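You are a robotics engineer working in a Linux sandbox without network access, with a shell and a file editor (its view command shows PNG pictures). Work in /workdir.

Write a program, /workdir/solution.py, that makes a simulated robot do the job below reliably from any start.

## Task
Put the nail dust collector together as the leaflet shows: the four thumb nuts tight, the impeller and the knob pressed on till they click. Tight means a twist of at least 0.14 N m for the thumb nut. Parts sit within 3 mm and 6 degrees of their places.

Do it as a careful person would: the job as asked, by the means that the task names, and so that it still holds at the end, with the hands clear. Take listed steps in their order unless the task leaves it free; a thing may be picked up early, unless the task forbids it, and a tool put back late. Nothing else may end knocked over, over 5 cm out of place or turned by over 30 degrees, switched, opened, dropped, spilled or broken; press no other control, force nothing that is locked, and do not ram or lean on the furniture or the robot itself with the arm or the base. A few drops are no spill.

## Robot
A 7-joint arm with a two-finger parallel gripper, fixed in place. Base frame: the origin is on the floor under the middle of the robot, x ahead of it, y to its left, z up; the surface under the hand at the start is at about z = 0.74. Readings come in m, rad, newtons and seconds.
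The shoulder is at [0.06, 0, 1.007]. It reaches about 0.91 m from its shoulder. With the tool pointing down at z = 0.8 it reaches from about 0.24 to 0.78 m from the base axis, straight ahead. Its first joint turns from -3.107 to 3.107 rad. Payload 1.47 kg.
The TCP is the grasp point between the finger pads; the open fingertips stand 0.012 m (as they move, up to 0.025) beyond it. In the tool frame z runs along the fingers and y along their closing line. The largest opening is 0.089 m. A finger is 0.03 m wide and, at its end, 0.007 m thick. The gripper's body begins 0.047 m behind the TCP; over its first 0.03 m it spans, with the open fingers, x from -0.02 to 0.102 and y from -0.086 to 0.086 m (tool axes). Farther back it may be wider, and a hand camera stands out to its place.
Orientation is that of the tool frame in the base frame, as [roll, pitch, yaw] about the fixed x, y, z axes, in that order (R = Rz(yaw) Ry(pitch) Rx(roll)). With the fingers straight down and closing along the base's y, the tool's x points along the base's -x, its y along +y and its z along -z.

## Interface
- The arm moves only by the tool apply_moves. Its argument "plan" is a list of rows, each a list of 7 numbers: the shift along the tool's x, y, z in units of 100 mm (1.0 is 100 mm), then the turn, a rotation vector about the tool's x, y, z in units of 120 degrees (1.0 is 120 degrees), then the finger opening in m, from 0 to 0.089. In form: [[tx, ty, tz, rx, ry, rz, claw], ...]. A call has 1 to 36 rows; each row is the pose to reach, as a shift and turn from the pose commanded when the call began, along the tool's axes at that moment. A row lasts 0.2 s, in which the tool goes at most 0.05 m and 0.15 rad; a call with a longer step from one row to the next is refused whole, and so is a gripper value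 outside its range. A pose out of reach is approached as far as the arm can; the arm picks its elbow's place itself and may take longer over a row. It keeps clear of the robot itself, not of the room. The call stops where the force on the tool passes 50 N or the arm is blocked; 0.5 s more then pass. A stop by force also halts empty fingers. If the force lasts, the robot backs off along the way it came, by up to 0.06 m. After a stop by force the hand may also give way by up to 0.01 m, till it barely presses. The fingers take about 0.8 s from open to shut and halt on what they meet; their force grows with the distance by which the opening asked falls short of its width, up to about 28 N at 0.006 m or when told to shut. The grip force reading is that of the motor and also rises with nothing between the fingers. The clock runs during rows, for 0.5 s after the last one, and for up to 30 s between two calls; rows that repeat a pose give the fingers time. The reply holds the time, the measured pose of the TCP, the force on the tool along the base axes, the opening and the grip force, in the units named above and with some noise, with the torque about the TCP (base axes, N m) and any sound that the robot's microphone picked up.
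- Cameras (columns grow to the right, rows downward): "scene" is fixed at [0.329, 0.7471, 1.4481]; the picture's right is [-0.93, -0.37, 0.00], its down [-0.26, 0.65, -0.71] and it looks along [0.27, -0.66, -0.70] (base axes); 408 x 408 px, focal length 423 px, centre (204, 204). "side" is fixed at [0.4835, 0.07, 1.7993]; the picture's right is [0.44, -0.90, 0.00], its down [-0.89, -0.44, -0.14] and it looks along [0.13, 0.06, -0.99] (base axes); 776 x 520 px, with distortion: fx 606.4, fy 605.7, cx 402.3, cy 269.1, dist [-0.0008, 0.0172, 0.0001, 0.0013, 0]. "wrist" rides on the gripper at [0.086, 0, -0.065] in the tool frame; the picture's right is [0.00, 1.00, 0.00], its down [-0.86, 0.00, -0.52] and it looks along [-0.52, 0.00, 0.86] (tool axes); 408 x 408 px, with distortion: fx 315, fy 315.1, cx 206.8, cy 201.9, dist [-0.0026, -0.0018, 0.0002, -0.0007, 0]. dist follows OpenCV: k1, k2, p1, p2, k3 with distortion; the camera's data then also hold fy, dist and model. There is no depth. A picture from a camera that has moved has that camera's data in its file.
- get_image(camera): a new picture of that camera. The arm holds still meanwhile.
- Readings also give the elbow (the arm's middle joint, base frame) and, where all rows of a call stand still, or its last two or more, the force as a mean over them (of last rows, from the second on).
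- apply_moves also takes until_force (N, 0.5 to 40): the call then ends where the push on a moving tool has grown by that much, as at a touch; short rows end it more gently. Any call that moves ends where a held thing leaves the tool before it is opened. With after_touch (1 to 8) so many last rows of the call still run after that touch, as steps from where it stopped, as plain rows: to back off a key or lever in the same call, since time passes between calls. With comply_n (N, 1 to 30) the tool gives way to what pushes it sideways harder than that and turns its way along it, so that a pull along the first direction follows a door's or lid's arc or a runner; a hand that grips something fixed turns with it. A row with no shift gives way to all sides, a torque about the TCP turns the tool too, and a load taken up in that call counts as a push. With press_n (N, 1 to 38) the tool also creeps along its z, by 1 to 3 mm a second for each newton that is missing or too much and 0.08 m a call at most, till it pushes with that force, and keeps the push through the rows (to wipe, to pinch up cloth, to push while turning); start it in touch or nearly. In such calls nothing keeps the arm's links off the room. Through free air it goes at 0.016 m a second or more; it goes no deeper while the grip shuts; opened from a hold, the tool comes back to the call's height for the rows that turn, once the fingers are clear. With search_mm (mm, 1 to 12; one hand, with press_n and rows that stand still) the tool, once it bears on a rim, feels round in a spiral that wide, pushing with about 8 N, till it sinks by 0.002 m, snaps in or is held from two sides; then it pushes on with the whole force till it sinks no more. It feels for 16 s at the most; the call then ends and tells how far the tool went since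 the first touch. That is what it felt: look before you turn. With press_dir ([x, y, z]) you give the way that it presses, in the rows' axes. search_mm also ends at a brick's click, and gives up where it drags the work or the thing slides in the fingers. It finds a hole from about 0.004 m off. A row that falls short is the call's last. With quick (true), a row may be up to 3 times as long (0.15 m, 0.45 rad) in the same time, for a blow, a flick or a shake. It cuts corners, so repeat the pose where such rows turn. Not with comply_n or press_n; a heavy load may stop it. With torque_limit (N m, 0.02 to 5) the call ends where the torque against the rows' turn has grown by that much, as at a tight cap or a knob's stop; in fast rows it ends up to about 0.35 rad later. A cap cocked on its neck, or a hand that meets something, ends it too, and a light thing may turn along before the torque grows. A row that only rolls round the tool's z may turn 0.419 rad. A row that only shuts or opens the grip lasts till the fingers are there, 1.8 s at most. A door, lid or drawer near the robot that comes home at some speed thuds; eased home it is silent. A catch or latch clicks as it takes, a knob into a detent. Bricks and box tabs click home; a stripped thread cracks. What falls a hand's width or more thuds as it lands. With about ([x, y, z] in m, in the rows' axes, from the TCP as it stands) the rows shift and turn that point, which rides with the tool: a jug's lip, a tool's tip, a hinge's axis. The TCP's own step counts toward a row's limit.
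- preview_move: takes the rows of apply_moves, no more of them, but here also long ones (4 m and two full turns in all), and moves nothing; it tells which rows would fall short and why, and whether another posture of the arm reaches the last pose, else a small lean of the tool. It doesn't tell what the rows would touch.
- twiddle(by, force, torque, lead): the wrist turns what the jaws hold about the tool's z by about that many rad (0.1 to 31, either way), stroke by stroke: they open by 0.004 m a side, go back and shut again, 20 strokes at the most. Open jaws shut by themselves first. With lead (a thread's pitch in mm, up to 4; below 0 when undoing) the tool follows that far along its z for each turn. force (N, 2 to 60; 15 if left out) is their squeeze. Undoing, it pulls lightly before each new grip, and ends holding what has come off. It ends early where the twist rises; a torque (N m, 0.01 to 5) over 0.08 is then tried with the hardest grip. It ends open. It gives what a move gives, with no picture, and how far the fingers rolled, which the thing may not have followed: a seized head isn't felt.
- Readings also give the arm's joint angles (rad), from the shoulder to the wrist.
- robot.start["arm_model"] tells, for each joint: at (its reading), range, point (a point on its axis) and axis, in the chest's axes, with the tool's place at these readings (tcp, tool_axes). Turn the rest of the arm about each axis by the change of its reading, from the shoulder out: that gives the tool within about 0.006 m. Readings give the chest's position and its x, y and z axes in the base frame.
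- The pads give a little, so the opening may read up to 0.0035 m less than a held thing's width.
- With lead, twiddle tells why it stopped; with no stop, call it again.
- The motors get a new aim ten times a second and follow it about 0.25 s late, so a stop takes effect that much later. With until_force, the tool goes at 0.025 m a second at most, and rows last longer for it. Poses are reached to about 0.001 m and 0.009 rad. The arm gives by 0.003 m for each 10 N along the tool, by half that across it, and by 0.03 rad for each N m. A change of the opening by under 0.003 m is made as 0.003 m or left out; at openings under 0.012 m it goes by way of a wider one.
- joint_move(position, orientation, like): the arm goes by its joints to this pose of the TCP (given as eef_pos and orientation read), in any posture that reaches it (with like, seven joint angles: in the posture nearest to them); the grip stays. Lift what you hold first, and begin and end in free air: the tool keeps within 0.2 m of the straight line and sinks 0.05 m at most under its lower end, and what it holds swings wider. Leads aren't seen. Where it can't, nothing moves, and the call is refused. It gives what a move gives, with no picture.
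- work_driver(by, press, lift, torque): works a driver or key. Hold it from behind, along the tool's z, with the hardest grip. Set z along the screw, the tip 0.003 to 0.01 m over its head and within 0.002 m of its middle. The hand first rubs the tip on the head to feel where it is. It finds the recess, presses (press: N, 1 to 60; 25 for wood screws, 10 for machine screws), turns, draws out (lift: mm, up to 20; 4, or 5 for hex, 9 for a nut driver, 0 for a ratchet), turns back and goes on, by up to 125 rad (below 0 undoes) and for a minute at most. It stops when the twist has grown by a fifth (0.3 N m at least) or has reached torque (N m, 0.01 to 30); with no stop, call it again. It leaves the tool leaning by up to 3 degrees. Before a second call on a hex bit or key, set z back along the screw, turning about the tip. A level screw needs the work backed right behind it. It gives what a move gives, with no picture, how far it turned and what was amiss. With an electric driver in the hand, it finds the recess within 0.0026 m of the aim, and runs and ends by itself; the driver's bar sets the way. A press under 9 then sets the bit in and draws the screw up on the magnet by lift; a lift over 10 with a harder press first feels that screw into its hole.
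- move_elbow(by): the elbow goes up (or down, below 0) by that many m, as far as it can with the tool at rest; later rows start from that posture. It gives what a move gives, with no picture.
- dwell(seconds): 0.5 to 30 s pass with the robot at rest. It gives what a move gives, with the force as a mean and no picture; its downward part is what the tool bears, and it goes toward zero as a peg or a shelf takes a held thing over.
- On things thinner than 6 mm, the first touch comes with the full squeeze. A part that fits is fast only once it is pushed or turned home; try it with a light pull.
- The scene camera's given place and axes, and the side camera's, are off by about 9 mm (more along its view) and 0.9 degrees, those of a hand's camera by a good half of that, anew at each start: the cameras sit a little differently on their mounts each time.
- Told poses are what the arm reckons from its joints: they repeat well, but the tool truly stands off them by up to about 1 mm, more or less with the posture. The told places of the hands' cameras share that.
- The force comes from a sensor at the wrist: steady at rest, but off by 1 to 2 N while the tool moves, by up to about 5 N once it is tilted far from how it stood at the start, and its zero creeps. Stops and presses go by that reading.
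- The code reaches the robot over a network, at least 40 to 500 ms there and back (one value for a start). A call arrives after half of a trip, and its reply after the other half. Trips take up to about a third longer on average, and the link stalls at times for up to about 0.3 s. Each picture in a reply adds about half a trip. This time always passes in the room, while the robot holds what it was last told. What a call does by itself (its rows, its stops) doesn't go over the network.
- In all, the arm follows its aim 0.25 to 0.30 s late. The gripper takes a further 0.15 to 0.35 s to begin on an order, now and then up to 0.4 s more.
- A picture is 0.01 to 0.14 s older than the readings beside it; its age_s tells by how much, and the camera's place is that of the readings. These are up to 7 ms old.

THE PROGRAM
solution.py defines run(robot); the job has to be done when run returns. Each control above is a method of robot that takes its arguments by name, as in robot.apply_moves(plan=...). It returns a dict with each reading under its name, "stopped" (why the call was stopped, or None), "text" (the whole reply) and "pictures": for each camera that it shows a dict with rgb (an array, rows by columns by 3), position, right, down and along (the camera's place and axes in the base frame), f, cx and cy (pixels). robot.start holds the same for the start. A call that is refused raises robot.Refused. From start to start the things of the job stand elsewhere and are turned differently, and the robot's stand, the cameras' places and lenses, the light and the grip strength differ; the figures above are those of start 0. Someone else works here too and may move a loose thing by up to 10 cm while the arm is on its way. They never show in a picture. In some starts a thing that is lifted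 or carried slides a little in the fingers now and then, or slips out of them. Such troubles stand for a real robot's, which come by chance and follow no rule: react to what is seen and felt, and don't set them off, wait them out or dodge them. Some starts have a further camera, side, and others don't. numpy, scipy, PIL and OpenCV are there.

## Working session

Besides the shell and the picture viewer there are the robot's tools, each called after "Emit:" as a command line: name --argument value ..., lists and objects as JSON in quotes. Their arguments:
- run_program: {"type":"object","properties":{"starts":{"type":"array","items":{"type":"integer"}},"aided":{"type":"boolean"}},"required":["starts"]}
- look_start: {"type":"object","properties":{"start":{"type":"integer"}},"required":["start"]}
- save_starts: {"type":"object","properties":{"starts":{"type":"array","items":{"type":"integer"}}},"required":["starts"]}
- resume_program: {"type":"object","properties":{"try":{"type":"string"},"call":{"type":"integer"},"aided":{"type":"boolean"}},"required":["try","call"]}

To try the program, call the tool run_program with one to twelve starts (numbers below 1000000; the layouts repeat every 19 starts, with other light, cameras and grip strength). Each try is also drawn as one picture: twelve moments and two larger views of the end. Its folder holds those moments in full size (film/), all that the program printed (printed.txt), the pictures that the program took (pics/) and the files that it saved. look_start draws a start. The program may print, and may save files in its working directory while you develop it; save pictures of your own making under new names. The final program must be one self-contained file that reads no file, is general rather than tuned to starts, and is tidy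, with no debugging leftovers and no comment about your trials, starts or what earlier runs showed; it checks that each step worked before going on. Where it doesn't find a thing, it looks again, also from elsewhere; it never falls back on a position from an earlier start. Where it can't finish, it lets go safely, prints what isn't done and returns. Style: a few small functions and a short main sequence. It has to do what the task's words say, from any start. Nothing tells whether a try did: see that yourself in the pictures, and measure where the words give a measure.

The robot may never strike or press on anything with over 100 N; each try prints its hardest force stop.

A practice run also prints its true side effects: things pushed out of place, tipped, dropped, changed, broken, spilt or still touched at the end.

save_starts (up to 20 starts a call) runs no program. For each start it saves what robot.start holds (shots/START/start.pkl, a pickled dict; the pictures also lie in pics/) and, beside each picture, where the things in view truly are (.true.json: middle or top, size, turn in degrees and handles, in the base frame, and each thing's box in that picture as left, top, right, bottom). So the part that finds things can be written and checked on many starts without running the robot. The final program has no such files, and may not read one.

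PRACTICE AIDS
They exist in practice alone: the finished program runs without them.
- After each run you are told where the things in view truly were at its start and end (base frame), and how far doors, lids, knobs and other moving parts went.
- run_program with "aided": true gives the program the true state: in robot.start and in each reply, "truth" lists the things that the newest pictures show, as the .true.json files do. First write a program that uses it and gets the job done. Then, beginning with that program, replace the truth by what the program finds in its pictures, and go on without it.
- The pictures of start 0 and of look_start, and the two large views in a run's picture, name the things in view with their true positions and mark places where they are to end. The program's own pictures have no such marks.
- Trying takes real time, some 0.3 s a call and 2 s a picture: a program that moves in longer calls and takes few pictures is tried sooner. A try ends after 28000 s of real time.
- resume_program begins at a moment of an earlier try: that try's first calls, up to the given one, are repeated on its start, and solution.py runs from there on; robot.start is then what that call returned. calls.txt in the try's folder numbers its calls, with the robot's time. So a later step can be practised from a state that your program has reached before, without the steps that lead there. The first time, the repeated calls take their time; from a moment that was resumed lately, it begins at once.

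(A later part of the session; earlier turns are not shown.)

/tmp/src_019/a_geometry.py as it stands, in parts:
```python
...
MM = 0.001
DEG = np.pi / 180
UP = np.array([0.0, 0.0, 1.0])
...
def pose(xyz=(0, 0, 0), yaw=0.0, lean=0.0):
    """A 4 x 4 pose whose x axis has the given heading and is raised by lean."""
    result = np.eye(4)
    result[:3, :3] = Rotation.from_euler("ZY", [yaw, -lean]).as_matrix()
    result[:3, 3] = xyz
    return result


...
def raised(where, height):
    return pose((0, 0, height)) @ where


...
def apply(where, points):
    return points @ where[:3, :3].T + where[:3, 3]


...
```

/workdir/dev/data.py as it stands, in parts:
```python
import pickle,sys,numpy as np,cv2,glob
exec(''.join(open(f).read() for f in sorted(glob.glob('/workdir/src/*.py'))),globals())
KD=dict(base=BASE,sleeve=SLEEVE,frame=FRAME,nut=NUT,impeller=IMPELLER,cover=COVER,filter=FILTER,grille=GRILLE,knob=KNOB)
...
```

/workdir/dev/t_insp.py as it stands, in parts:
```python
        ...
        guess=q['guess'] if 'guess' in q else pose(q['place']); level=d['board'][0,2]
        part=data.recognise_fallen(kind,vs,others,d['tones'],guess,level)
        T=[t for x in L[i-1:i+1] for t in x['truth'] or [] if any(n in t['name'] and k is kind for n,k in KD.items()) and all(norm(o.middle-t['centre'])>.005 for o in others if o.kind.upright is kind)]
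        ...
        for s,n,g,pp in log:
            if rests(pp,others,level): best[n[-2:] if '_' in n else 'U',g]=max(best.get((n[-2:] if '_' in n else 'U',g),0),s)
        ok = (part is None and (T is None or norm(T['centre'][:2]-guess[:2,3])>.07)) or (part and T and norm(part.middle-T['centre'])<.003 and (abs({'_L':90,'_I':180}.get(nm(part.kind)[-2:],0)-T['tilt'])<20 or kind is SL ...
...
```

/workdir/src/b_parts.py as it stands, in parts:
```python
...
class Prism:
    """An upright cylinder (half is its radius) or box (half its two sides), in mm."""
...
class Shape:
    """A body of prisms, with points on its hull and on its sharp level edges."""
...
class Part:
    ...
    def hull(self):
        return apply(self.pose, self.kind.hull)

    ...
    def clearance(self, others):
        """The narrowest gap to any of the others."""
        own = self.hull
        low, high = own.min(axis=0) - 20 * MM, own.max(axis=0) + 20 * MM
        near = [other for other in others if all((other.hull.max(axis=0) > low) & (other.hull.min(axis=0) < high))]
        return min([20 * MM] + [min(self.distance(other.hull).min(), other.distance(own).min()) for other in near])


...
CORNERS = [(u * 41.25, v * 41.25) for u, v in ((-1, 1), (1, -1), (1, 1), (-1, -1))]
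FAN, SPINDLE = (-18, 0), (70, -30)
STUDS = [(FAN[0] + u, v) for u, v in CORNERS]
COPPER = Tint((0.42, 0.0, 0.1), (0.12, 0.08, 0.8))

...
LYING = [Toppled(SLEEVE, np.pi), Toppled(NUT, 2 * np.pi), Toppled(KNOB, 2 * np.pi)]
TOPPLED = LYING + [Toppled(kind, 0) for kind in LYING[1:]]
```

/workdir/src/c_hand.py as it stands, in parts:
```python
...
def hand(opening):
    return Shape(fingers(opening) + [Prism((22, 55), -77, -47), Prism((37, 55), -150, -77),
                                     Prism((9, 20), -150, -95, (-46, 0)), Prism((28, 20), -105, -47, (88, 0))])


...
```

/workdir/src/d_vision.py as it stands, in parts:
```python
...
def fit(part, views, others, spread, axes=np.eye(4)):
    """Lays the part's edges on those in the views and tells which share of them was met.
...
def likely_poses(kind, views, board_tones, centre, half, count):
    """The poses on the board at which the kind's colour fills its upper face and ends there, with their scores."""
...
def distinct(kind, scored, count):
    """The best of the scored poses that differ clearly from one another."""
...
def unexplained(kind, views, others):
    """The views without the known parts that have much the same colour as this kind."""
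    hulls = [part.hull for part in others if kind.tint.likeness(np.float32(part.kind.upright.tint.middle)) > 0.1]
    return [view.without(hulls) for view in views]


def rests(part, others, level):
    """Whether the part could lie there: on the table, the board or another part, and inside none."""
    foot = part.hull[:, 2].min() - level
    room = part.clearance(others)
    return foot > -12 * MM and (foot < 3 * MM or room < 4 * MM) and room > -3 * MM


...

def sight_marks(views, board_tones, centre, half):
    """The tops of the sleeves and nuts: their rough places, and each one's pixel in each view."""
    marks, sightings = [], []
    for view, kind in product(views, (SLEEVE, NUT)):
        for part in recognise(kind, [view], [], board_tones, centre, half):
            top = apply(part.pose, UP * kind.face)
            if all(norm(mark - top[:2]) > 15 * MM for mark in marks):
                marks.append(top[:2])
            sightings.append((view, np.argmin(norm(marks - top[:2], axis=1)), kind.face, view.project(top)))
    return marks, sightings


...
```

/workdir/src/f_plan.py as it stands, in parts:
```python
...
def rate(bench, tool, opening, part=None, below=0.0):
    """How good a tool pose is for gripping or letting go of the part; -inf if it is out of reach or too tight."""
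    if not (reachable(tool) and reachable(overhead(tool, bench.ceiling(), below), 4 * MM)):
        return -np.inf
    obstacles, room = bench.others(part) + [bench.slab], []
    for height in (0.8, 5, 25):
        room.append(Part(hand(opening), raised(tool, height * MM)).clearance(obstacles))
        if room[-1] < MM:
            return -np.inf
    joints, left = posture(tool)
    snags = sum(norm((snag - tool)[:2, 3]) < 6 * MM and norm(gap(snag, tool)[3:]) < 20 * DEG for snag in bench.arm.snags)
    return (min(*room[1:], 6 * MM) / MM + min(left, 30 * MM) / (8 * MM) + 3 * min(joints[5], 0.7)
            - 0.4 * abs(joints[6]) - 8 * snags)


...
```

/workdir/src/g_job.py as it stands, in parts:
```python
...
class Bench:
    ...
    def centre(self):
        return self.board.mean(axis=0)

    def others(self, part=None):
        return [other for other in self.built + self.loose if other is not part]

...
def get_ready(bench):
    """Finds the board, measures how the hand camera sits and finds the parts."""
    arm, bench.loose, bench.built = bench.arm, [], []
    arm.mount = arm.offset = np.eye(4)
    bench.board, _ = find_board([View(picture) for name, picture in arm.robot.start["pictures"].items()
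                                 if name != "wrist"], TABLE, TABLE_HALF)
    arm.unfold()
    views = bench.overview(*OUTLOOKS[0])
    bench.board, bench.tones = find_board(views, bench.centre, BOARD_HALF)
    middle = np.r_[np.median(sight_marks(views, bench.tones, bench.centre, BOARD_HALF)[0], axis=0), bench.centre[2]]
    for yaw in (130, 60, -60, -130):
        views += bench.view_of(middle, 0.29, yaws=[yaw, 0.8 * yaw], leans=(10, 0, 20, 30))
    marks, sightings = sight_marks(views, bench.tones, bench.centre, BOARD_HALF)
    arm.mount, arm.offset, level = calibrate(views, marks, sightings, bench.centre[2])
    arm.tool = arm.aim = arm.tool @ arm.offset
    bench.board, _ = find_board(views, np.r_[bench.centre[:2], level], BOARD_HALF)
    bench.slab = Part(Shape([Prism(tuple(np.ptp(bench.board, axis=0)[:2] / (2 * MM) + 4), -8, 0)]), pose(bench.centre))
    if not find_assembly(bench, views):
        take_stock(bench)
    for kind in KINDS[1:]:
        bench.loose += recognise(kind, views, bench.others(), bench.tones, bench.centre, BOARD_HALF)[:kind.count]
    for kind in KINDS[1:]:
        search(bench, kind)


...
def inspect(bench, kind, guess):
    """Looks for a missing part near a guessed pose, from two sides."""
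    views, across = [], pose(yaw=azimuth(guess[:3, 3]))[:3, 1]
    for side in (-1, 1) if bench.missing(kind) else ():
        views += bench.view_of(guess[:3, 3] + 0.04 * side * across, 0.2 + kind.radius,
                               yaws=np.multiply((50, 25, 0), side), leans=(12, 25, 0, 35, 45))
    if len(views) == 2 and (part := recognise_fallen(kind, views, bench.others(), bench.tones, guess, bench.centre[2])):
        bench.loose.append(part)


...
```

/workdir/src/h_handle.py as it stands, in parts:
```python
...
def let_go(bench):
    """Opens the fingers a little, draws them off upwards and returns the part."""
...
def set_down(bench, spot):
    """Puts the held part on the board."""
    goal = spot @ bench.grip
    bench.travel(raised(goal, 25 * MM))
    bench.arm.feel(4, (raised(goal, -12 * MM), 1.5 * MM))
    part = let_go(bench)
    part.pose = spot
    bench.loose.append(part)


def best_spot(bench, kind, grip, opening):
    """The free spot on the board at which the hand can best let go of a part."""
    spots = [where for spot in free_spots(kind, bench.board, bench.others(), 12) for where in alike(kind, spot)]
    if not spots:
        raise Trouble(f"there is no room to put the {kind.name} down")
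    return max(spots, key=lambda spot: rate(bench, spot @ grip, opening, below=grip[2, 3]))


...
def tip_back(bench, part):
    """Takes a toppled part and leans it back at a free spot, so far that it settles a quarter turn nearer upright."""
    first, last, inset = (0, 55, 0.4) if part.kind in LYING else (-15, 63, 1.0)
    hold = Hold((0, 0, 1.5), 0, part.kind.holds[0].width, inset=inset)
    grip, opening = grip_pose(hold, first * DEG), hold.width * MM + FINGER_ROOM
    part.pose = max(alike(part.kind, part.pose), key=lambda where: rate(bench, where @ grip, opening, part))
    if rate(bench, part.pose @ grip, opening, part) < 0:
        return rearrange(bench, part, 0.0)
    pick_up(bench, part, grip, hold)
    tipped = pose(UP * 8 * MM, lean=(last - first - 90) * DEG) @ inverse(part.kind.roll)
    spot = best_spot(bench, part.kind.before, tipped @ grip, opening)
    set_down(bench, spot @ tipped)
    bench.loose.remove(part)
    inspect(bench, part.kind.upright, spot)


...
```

```bash
cd /workdir; cat > /tmp/ed.py <<'EOF'
def sub(path, old, new, count=1):
    s=open(path).read()
    assert s.count(old)>=1, (path, old[:60])
    assert count!=1 or s.count(old)==1, (path, 'multi', old[:60])
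    open(path,'w').write(s.replace(old,new))
def between(path, a, b, new):
    s=open(path).read(); i=s.index(a); j=s.index(b,i) if b else len(s)
    open(path,'w').write(s[:i]+new+s[j:])
A,B,C,D,E,F,G,H,I=['/workdir/src/'+n+'.py' for n in 'a_geometry b_parts c_hand d_vision e_arm f_plan g_job h_handle i_steps'.split()]
EOF
cp /tmp/ed.py dev/ed.py
python - <<'EOF'
exec(open('/workdir/dev/ed.py').read())
between(D,'def rests(','def sight_marks','''def rests(part, others, board):
    """Whether the part could lie there: on the table, the board or another part, and inside none."""
    foot, room = part.hull[:, 2].min() - board[0, 2], part.clearance(others)
    on_table = foot > -BOARD_THICKNESS - 4 * MM and part.middle[0] > board[0, 0] - 0.05
    return on_table and (foot < 3 * MM or room < 4 * MM) and room > -3 * MM


def attitudes(kind, where):
    """Ways in which a part may lie where its colour was seen, each with the tilt that is left open (degrees)."""
    ways = [way for way in TOPPLED if way.upright is kind]
    if not ways:
        return [(Part(kind, where), 4)]
    middle = apply(where, 0.85 * kind.face * UP)
    return [(Part(way, pose(middle, yaw * DEG, lean * DEG) @ pose(-UP * way.height / 2)), give)
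            for way in [kind] + ways for lean, give in ((0, 0), (0, 8), (28, 8), (-28, 8))
            for yaw in range(0, 360 if lean or way.period else 1, 30)]


def recognise_fallen(kind, views, others, board, board_tones, guess):
    """The part near a guessed pose as seen from two sides, at any height and whichever way up; None if there is none."""
    plain, patches, found = unexplained(kind, views, others), [], [(0.72, None)]
    for level in board[0, 2] + np.arange(-16, 105, 4) * MM:
        patches += likely_poses(kind, plain, board_tones, np.r_[guess[:2, 3], level], [kind.radius + 0.07] * 2, 2)
    places = sorted(patches, key=lambda patch: -patch[0])[:4] if kind.period else distinct(kind, patches, 2)
    for part, give in [(Part(kind, guess), 0)] + [way for _, where in places for way in attitudes(kind, where)]:
        share = fit(part, views, others, (2, 2, 3, give, give, 12 if part.kind in LYING else give))
        if rests(part, others, board):
            found.append((share - 0.01 * give + 0.08 * (part.kind in TOPPLED), part))
    return max(found, key=lambda entry: entry[0])[1]


''')
sub(B,'''FAN, SPINDLE = (-18, 0), (70, -30)
''','''FAN, SPINDLE = (-18, 0), (70, -30)
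BOARD_THICKNESS = 8 * MM
''')
sub(G,'recognise_fallen(kind, views, bench.others(), bench.tones, guess, bench.centre[2])','recognise_fallen(kind, views, bench.others(), bench.board, bench.tones, guess)')
sub(G,'''    bench.slab = Part(Shape([Prism(tuple(np.ptp(bench.board, axis=0)[:2] / (2 * MM) + 4), -8, 0)]), pose(bench.centre))
''','''    outline = Prism(tuple(np.ptp(bench.board, axis=0)[:2] / (2 * MM) + 4), -BOARD_THICKNESS / MM, 0)
    bench.slab = Part(Shape([outline]), pose(bench.centre))
''')
sub(F,'''        room.append(Part(hand(opening), raised(tool, height * MM)).clearance(obstacles))
        if room[-1] < MM:''','''        body = Part(hand(opening), raised(tool, height * MM))
        room.append(min(body.clearance(obstacles), body.hull[:, 2].min() - bench.centre[2] + BOARD_THICKNESS))
        if room[-1] < MM:''')
sub(H,'''    part = let_go(bench)
    part.pose = spot
    bench.loose.append(part)
''','''    kind = let_go(bench).kind
    if kind in TOPPLED:
        inspect(bench, kind.upright, spot)
    else:
        bench.loose.append(Part(kind, spot))
''')
sub(H,'''    spot = best_spot(bench, part.kind.before, tipped @ grip, opening)
    set_down(bench, spot @ tipped)
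    bench.loose.remove(part)
    inspect(bench, part.kind.upright, spot)
''','''    set_down(bench, best_spot(bench, part.kind.before, tipped @ grip, opening) @ tipped)
''')
sub('/workdir/dev/t_insp.py',"others,d['tones'],guess,level)","others,d['board'],d['tones'],guess)")
sub('/workdir/dev/t_insp.py',"rests(pp,others,level)","rests(pp,others,d['board'])")
EOF
(python dev/t_insp.py 019_start0 019_start10:64:107:116:122:128 019_start12:55:105:107:115 019_start1:12:37 > /tmp/o1 2>&1 &  python dev/t_insp.py 019_start3:17:64:84:88:94:96:98 019_start4:62:75:80 019_start6  019_start9 > /tmp/o2 2>&1; wait); cat /tmp/o1 /tmp/o2 | tr -d "'" | sed 's/, /,/g; s/start/s/' | cut -c1-170 | head -90
```

```text
ok  s0 12 (sleeve,[712,159,774],y0 t0) ([0.714,0.158,0.774],-141.0,0) U0:96 U8:96 L0:54 L8:68 10s
ok  s0 43 (thumb nut_I,[548,70,755],y0 t0) ([0.549,0.068,0.754],137.0,180) U0:84 U8:92 I0:83 I8:82 L0:60 L8:69 23s
ok  s0 54 (thumb nut_I,[675,80,812],y0 t0) ([0.676,0.079,0.811],90.0,180) U0:88 U8:87 I0:88 I8:88 L0:59 L8:60 24s
ok  s0 59 (thumb nut_I,[675,79,811],y0 t0) ([0.676,0.079,0.811],-68.0,180) U0:87 U8:86 I0:85 I8:86 L0:51 L8:67 24s
ok  s10 64 (thumb nut,[623,161,814],y0 t0) ([0.622,0.16,0.814],34.0,0) U0:93 U8:95 I0:55 I8:57 L0:46 L8:55 28s
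ok  s10 107 (knob_I,[422,-106,749],y0 t0) ([0.422,-0.107,0.748],142.0,180) U0:78 U8:85 I0:90 I8:94 L0:52 L8:67 20s
ok  s10 116 (knob_I,[422,-106,749],y0 t0) ([0.422,-0.107,0.748],142.0,180) U0:72 U8:88 I0:80 I8:86 L0:54 L8:62 19s
ok  s10 122 (knob_I,[422,-106,749],y0 t0) ([0.422,-0.107,0.748],142.0,180) U0:75 U8:87 I0:87 I8:85 L0:52 L8:67 16s
ok  s10 128 (knob_I,[422,-106,749],y0 t0) ([0.422,-0.107,0.748],142.0,180) U0:73 U8:86 I0:81 I8:87 L0:55 L8:64 17s
ok  s12 55 (thumb nut,[656,80,812],y0 t0) ([0.655,0.079,0.813],68.0,0) U0:96 U8:97 I0:62 I8:65 L0:52 L8:62 22s
ok  s12 105 (knob,[579,36,862],y0 t0) ([0.578,0.035,0.863],71.0,0) U0:95 U8:92 I0:69 I8:73 L0:54 L8:59 14s
ok  s12 107 None ([0.578,0.035,0.863],71.0,0) U0:28 18s
ok  s12 115 (knob,[579,36,862],y0 t0) ([0.578,0.035,0.863],71.0,0) U0:89 U8:94 I0:67 I8:53 L0:47 L8:64 14s
ok  s1 12 (sleeve_L,[502,377,757],y50 t0) ([0.503,0.375,0.756],139.0,90) U0:46 U8:57 L0:82 L8:77 13s
ok  s1 37 (sleeve,[644,271,775],y0 t0) ([0.645,0.27,0.774],173.0,0) U0:97 U8:97 L0:65 L8:66 6s
ok  s3 17 (sleeve_L,[843,189,749],y115 t0) ([0.843,0.188,0.748],-157.0,90) U0:48 U8:63 L0:88 L8:86 13s
ok  s3 64 (sleeve,[688,40,754],y0 t0) ([0.688,0.04,0.754],-19.0,0) U0:96 U8:96 L0:67 L8:71 13s
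BAD s3 84 (thumb nut_L,[860,245,754],y1 t30) ([0.86,0.244,0.753],-38.0,120) U0:60 U8:66 I0:48 I8:63 L0:59 L8:91 25s
ok  s3 88 None ([0.86,0.244,0.753],-38.0,120)  22s
BAD s3 94 (thumb nut_L,[860,245,753],y1 t30) ([0.86,0.244,0.753],-38.0,120) U0:61 U8:63 I0:55 I8:63 L0:59 L8:89 25s
ok  s3 96 None ([0.86,0.244,0.753],-38.0,120)  25s
ok  s3 98 None ([0.86,0.244,0.753],-38.0,120)  21s
BAD s4 62 (thumb nut_L,[665,115,780],y79 t9) ([0.664,0.118,0.779],167.0,90) U0:59 U8:69 I0:50 I8:54 L0:63 L8:85 13s
ok  s4 75 (thumb nut_L,[665,117,779],y-102 t0) ([0.664,0.118,0.779],167.0,90) U0:47 U8:64 I0:46 I8:55 L0:77 L8:76 12s
BAD s4 80 (thumb nut_L,[665,115,780],y80 t10) ([0.664,0.118,0.779],167.0,90) U0:56 U8:77 I0:56 I8:63 L0:68 L8:78 12s
ok  s6 12 (sleeve_L,[717,131,776],y108 t0) ([0.718,0.13,0.776],-162.0,90) U8:59 L0:77 L8:76 11s
ok  s6 24 (sleeve_L,[582,111,756],y17 t0) ([0.582,0.112,0.756],-168.0,90) U0:46 U8:62 L0:73 L8:76 13s
ok  s6 35 (sleeve_L,[738,157,777],y96 t0) ([0.739,0.157,0.776],4.0,90) U0:47 U8:53 L0:75 L8:77 9s
ok  s6 46 (sleeve_L,[671,112,776],y131 t0) ([0.671,0.113,0.776],-176.0,90) U0:44 U8:61 L0:78 L8:76 7s
ok  s9 46 (thumb nut,[753,226,811],y0 t0) ([0.753,0.227,0.811],88.0,0) U0:96 U8:97 I0:71 I8:70 L0:50 L8:59 22s
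ok  s9 56 (thumb nut,[671,311,812],y0 t0) ([0.671,0.312,0.812],22.0,0) U0:99 U8:98 I0:63 I8:62 L0:49 L8:59 23s
```

```bash
cd /workdir && ls && ls dev src && wc -l src/*.py
```

```text
__pycache__
dev
pics
runs
shots
solution.py
src
start0
v
dev:
arm0.py
build.sh
c12.npy
cal0.py
crop.py
data.py
ed.py
fits.py
held.py
hooks.py
layouts.py
lg.sh
lib0.py
m1.py
m2.py
m3.py
m4.py
m5.py
m6.py
m7.py
moves.py
ortho.py
rims.py
rims2.py
sheet.py
slides.py
t_cal.py
t_detect.py
t_held.py
t_insp.py
t_plan.py

src:
a_geometry.py
b_parts.py
c_hand.py
d_vision.py
e_arm.py
f_plan.py
g_job.py
h_handle.py
i_steps.py
   74 src/a_geometry.py
  199 src/b_parts.py
   73 src/c_hand.py
  269 src/d_vision.py
  131 src/e_arm.py
   97 src/f_plan.py
  152 src/g_job.py
  136 src/h_handle.py
  195 src/i_steps.py
 1326 total
```

```bash
cd /workdir && cat src/a_geometry.py src/b_parts.py src/c_hand.py
```

```text
"""Assembles the nail dust collector: sleeves, fan frame, thumb nuts, impeller, cover, filter, grille, knob."""
from copy import copy
from dataclasses import dataclass
from functools import lru_cache
from itertools import product

import cv2
import numpy as np
from scipy.optimize import least_squares
from scipy.spatial.transform import Rotation

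MM = 0.001
DEG = np.pi / 180
UP = np.array([0.0, 0.0, 1.0])
FINGERS_DOWN = np.diag([1.0, -1.0, -1.0, 1.0])
inverse = np.linalg.inv
norm = np.linalg.norm


class Trouble(Exception):
    """A step did not go as planned."""


# ---------------------------------------------------------------- poses

def pose(xyz=(0, 0, 0), yaw=0.0, lean=0.0):
    """A 4 x 4 pose whose x axis has the given heading and is raised by lean."""
    result = np.eye(4)
    result[:3, :3] = Rotation.from_euler("ZY", [yaw, -lean]).as_matrix()
    result[:3, 3] = xyz
    return result


def nudge(step):
    """The pose of a shift and a rotation vector."""
    result = pose(step[:3])
    result[:3, :3] = Rotation.from_rotvec(step[3:]).as_matrix()
    return result


def gap(start, end):
    """The shift and rotation vector from one pose to another, in the axes of the first."""
    between = inverse(start) @ end
    return np.r_[between[:3, 3], Rotation.from_matrix(between[:3, :3]).as_rotvec()]


def raised(where, height):
    return pose((0, 0, height)) @ where


def swung(where, axis, angle):
    """The pose turned about the upright through a point."""
    return pose(axis, angle) @ pose(-axis) @ where


def apply(where, points):
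    return points @ where[:3, :3].T + where[:3, 3]


def heading(where):
    return np.arctan2(where[1, 0], where[0, 0])


def tilt(where):
    return np.arccos(min(1.0, abs(where[2, 2])))


def wrap(angle, period=2 * np.pi):
    return (angle + period / 2) % period - period / 2


def unit(vector):
    return vector / np.maximum(norm(vector, axis=-1, keepdims=True), 1e-9)



# ---------------------------------------------------------------- shapes

@dataclass
class Prism:
    """An upright cylinder (half is its radius) or box (half its two sides), in mm."""
    half: tuple
    low: float = -np.inf
    high: float = np.inf
    at: tuple = (0, 0)

    def distance(self, points):
        u, v, z = points[..., 0] - self.at[0], points[..., 1] - self.at[1], points[..., 2]
        if len(self.half) == 1:
            side = np.hypot(u, v) - self.half[0]
        else:
            side = np.maximum(abs(u) - self.half[0], abs(v) - self.half[1])
        return np.maximum(side, np.maximum(self.low - z, z - self.high))

    def rims(self, face):
        """Points round both rims, and the way out at each; an open end has its rim at 0 or at face."""
        if len(self.half) == 1:
            angles = np.linspace(0, 2 * np.pi, int(12 + 2.4 * self.half[0]), endpoint=False)
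            out = np.c_[np.cos(angles), np.sin(angles)]
            plan = out * self.half
        else:
            plan, out = [], []
            for axis, sign in product((0, 1), (-1, 1)):
                for along in np.linspace(-1, 1, int(self.half[1 - axis] / 3) + 2):
                    out.append(np.roll([sign, 0], axis))
                    plan.append(np.roll([sign, along], axis) * self.half)
        levels = np.nan_to_num([self.low, self.high], neginf=0, posinf=face)
        points = np.vstack([np.c_[np.add(plan, self.at), np.full(len(plan), z)] for z in levels])
        return points, np.tile(np.c_[out, np.zeros(len(out))], (2, 1))


class Hole(Prism):
    """A prism that is cut out of those before it."""


class Bulk(Prism):
    """A prism that stands for something without plain edges."""


class Rounded(Prism):
    """A prism whose upper rim is plain only where it faces away from the camera."""


@dataclass
class Tint:
    """A colour and its spread: logarithms of red to green, of blue to green and of green, less the board's."""
    middle: tuple
    spread: tuple

    def likeness(self, tones):
        return np.exp(-0.5 * (((tones - np.float32(self.middle)) / np.float32(self.spread)) ** 2).sum(axis=-1))


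class Shape:
    """A body of prisms, with points on its hull and on its sharp level edges."""

    def __init__(self, prisms):
        self.prisms, self.face = prisms, prisms[0].high * MM
        rims = [(type(prism), *prism.rims(prisms[0].high)) for prism in prisms]
        self.hull = np.vstack([points for sort, points, _ in rims if sort is not Hole]) * MM
        self.height, self.radius = self.hull[:, 2].max(), norm(self.hull[:, :2], axis=1).max()
        points, out, facing = map(np.vstack, zip(*((points, out, out * (sort is Rounded) * (points[:, 2:] > 0))
                                                   for sort, points, out in rims if sort is not Bulk)))
        filled = sum(self.distance((points + 0.2 * (a * out + b * UP)) * MM) < 0 for a, b in product((-1, 1), (-1, 1)))
        sharp = filled % 2 == 1
        self.edges, self.tangents, self.facing = points[sharp] * MM, np.cross(UP, out[sharp]), facing[sharp]

    def distance(self, points):
        """How far points lie outside the body."""
        points, result = points / MM, np.inf
        for prism in self.prisms:
            own = prism.distance(points)
            result = np.maximum(result, -own) if type(prism) is Hole else np.minimum(result, own)
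        return result * MM


@dataclass
class Hold:
    """Where a part can be gripped: the fingers' lowest place (mm), their heading and the width between them.

    inset scales how far from the pads' edge the part is taken."""
    place: tuple
    turn: float
    width: float
    cost: float = 0.0
    inset: float = 1.0


def pinches(width, levels, turn=0.0):
    """Holds across a small part: low and central, or for tight places higher up and at the pads' edges."""
    return [Hold((0, 0, level), turn, width, 6 * rank + 6 * (inset != 1), inset)
            for rank, level in enumerate(levels) for inset in (1.0, 0.3, 1.7)]


class Kind(Shape):
    """One kind of part, with its frame in its foot. It looks the same after a turn by period (0: any).

    It is lifted by its holds and may be dragged by its handles."""

    def __init__(self, name, count, tint, period, prisms, holds=(), handles=()):
        super().__init__(prisms)
        self.name, self.count, self.tint, self.period, self.upright = name, count, tint, period, self
        self.holds, self.handles = holds, [*holds, *handles]


class Toppled(Kind):
    """A small round part that has gone over towards x by a quarter turn from the way it stood before."""

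    def __init__(self, before, period):
        self.name, self.upright, self.before, self.period = before.name, before.upright, before, period
        self.height = np.ptp(before.hull[:, 0])
        self.roll = pose((-before.height / 2, 0, self.height / 2), lean=-np.pi / 2)
        self.hull, self.edges = apply(self.roll, before.hull), apply(self.roll, before.edges)
        self.tangents, self.facing = before.tangents @ self.roll[:3, :3].T, before.facing
        self.radius, widths = norm(self.hull[:, :2], axis=1).max(), np.ptp(self.hull, axis=0) / MM
        self.holds = self.handles = [hold for turn in range(4 if period else 1) for hold in
                                     pinches(widths[1 - turn % 2], (1.8, 0.38 * widths[2]), turn * np.pi / 2)]

    def distance(self, points):
        return self.before.distance(apply(inverse(self.roll), points))


@dataclass(eq=False)
class Part:
    kind: Shape
    pose: np.ndarray

    @property
    def middle(self):
        return apply(self.pose, UP * self.kind.height / 2)

    @property
    def hull(self):
        return apply(self.pose, self.kind.hull)

    def distance(self, points):
        return self.kind.distance(apply(inverse(self.pose), points))

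    def clearance(self, others):
        """The narrowest gap to any of the others."""
        own = self.hull
        low, high = own.min(axis=0) - 20 * MM, own.max(axis=0) + 20 * MM
        near = [other for other in others if all((other.hull.max(axis=0) > low) & (other.hull.min(axis=0) < high))]
        return min([20 * MM] + [min(self.distance(other.hull).min(), other.distance(own).min()) for other in near])


# ---------------------------------------------------------------- the parts (x to the right, y to the back)

CORNERS = [(u * 41.25, v * 41.25) for u, v in ((-1, 1), (1, -1), (1, 1), (-1, -1))]
FAN, SPINDLE = (-18, 0), (70, -30)
BOARD_THICKNESS = 8 * MM
STUDS = [(FAN[0] + u, v) for u, v in CORNERS]
COPPER = Tint((0.42, 0.0, 0.1), (0.12, 0.08, 0.8))


def pin(low, high, at=(0, 0)):
    return [Bulk((2.7,), low, high - 1.5, at), Prism((1.8,), high - 3, high, at)]


BASE = Kind("base", 1, Tint((0.16, 0.14, 0.15), (0.06, 0.06, 0.35)), 2 * np.pi, [
    Prism((88.2, 73.2), 17, 20.2), Bulk((89.5, 74.5), 0, 18.5), Prism((91.2, 76.2), 12, 17.1),
    Prism((94.5, 79.5), 1.5, 11), Prism((15.7, 34.7), 21, 33.6, (66, 0)), *sum((pin(20, 68, at) for at in STUDS), [])])
SLEEVE = Kind("sleeve", 4, Tint((-0.5, 0.6, -0.2), (0.25, 0.2, 0.8)), 0, [
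    Prism((7.7,), 0, 12), Hole((3.3,))], pinches(16, (1.8, 6)))
FRAME = Kind("fan frame", 1, Tint((0.15, 0.12, -1.1), (0.1, 0.1, 0.5)), np.pi / 2, [
    Prism((46,), 0, 25), *(Prism((7.2,), 0, 25, at) for at in CORNERS),
    *(Bulk((5,), 0, 25, (0.84 * u, 0.84 * v)) for u, v in CORNERS), Hole((42.8,)),
    *(Hole((3.3,), at=at) for at in CORNERS), Bulk((43, 2), 0, 3), Bulk((2, 43), 0, 3), Bulk((16,), 0, 4),
    Prism((15.3,), 0, 7.5), *pin(7.5, 19)],
    [Hold((0, 0, 9), turn * DEG, 5) for turn in range(0, 90, 15)],
    [Hold((43.2, 0, 7), side * np.pi / 2, 6) for side in (-1, 1)])
NUT = Kind("thumb nut", 4, Tint((0.4, -0.9, 0.0), (0.2, 0.45, 1.0)), 0, [
    Prism((11.1,), 3.2, 12), Prism((7,), 0, 12), Hole((3.1,))], pinches(23, (2.2, 6.5)))
IMPELLER = Kind("impeller", 1, Tint((0.82, -0.28, -0.1), (0.17, 0.15, 0.8)), 0, [
    Bulk((40,), 0, 14), Rounded((16,), 0, 26)], [Hold((0, 0, 16.5), 0, 32)])
COVER = Kind("cover", 1, Tint((0.17, 0.08, 0.65), (0.06, 0.05, 0.3)), 2 * np.pi, [
    Prism((94.8, 79.8), 0, 91.6), Hole((61.8, 61.8), low=63, at=FAN),
    Hole((52.6, 52.6), high=63, at=FAN), Hole((92, 77), high=61), *pin(91, 102.5, SPINDLE)],
    [Hold((u, v, 68), turn + flip, width, cost) for flip in (0, np.pi) for u, v, turn, width, cost in (
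        (69.5, 0, np.pi / 2, 51, 0), (-87.5, 0, np.pi / 2, 15, 3), (0, 71, 0, 18, 1), (0, -71, 0, 18, 1))],
    [Hold((u, side * v, 82), turn + flip, width) for flip in (0, np.pi) for side in (-1, 1) for u, v, turn, width in (
        (69.5, 45, np.pi / 2, 51), (-87.5, 45, np.pi / 2, 15), (27, 71, 0, 18), (-63, 71, 0, 18))])
FILTER = Kind("filter", 1, Tint((-0.15, 0.3, -0.5), (0.15, 0.1, 0.6)), np.pi, [
    Prism((60.9, 60.9), 0.4, 19.7), *(Hole((27.1, 57.1), at=(u, 0)) for u in (-30.1, 30.1)), Bulk((58, 58), 0, 7)],
    [Hold((0, 0, 9), np.pi / 2, 6), *(Hold((30, 59, 9), flip, 4, 20) for flip in (0, np.pi))])
GRILLE = Kind("grille", 1, COPPER, np.pi, [
    Prism((60.7, 60.7), 3, 5.6), *(Hole((26.3, 55.3), at=(u, 0)) for u in (-29.1, 29.1)), Bulk((56, 56), 0, 5),
    *(Prism((56, 1.8), 4, 5.6, (0, v)) for v in (-24, 24)), Bulk((3, 16), 5, 20)], [Hold((0, 0, 7.6), np.pi / 2, 6)])
KNOB = Kind("knob", 1, COPPER, 0, [
    Prism((11.1,), 10, 16.8), Bulk((11.9,), 0, 15.5), Prism((11.9,), 0, 1), Hole((3.5,), high=9)], pinches(24, (3, 9)))
KINDS = [BASE, COVER, FILTER, GRILLE, FRAME, IMPELLER, SLEEVE, NUT, KNOB]
LYING = [Toppled(SLEEVE, np.pi), Toppled(NUT, 2 * np.pi), Toppled(KNOB, 2 * np.pi)]
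TOPPLED = LYING + [Toppled(kind, 0) for kind in LYING[1:]]


# ---------------------------------------------------------------- the robot's build

SHOULDER = np.array([0.06, 0.0, 1.007])
UPPER_ARM, FOREARM = 0.2977, 0.3512
WIDE_OPEN = 0.089
PAD = 15 * MM
LENS, SIGHT = np.array([0.086, 0.0, -0.065]), np.array([-0.517, 0.0, 0.856])

# Points on the outline of an open fingertip as the hand camera sees it, and the way out at each (tool frame, mm).
OUTLINE = np.array([*((x, 44.5, 10.9, 0, -1, 0) for x in range(-10, 11, 4)),
                    *((16.2, y, 9.8, 1, 0, 1) for y in (48.0, 48.7, 49.4, 50.1)),
                    *((16.2, 51.4, z, 0, 1, 0) for z in (1, 3, 5, 7))])


def fingertip(opening):
    """How far the fingertips stand beyond the TCP."""
    return np.interp(opening, [0, 0.016, 0.03, 0.05, 0.07, 0.089], [24.2, 25.1, 24.9, 22.7, 18.8, 12.3]) * MM


def fingers(opening):
    """Boxes round both fingers and their knuckles, in the tool's frame."""
    tip = fingertip(opening) / MM
    return [Prism((wide, thick / 2), tip - back, tip - front, (0, side * (opening / MM + thick) / 2))
            for side in (-1, 1) for wide, thick, front, back in ((15, 7, 0, 14), (15, 14, 14, 42), (18, 41, 42, 95))]


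@lru_cache
def hand(opening):
    return Shape(fingers(opening) + [Prism((22, 55), -77, -47), Prism((37, 55), -150, -77),
                                     Prism((9, 20), -150, -95, (-46, 0)), Prism((28, 20), -105, -47, (88, 0))])


def grip_pose(hold, lean):
    """The tool in the part's frame; a leaning tool grips with the low corners of its fingertips."""
    inward = hold.inset * min(PAD, 1.7 * MM / max(np.sin(lean), 1e-6))
    place = np.multiply(hold.place, MM) + UP * inward * abs(np.sin(lean))
    return pose(place, hold.turn, lean) @ FINGERS_DOWN @ pose((PAD - inward, 0, -fingertip(hold.width * MM)))


def azimuth(point):
    return np.arctan2(point[1] - SHOULDER[1], point[0] - SHOULDER[0])


HOME = pose((0.45, 0.15, 1.03), azimuth((0.45, 0.15))) @ FINGERS_DOWN


def posture(tool):
    """Joint angles for a tool pose with the elbow up, and the reach that is left over."""
    along = tool[:3, 2]
    flange = tool[:3, 3] - 0.247 * along - SHOULDER
    forearm = unit(flange)
    for _ in range(8):
        outward = unit(forearm - (forearm @ along) * along)
        wrist = flange - 0.076 * outward
        swing = np.arctan2(wrist[1], wrist[0])
        bend = np.arccos(np.clip((wrist @ wrist - UPPER_ARM ** 2 - FOREARM ** 2) / (2 * UPPER_ARM * FOREARM), -1, 1))
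        lift = np.arctan2(norm(wrist[:2]), wrist[2]) - 0.1773
        lift -= np.arctan2(FOREARM * np.sin(bend), UPPER_ARM + FOREARM * np.cos(bend))
        forearm = pose(yaw=swing, lean=np.pi / 2 - lift - bend - 0.4)[:3, 0]
    across, hinge = pose(yaw=swing)[:3, 1], np.cross(forearm, along)
    joints = [swing, lift, 0.0, bend + 0.4,
              np.arctan2(np.cross(across, hinge) @ forearm, across @ hinge),
              np.arccos(np.clip(forearm @ along, -1, 1)),
              np.arctan2(np.cross(outward, tool[:3, 0]) @ along, outward @ tool[:3, 0])]
    return np.array(joints), UPPER_ARM + FOREARM - norm(wrist)


def reachable(tool, spare=8 * MM):
    """Whether the arm gets there well clear of its limits and of a stretched wrist."""
    joints, left = posture(tool)
    return left > spare and joints[3] < 2.72 and abs(joints[4]) < 1.9 and joints[5] > 0.3 and abs(joints[6]) < 2.7
```

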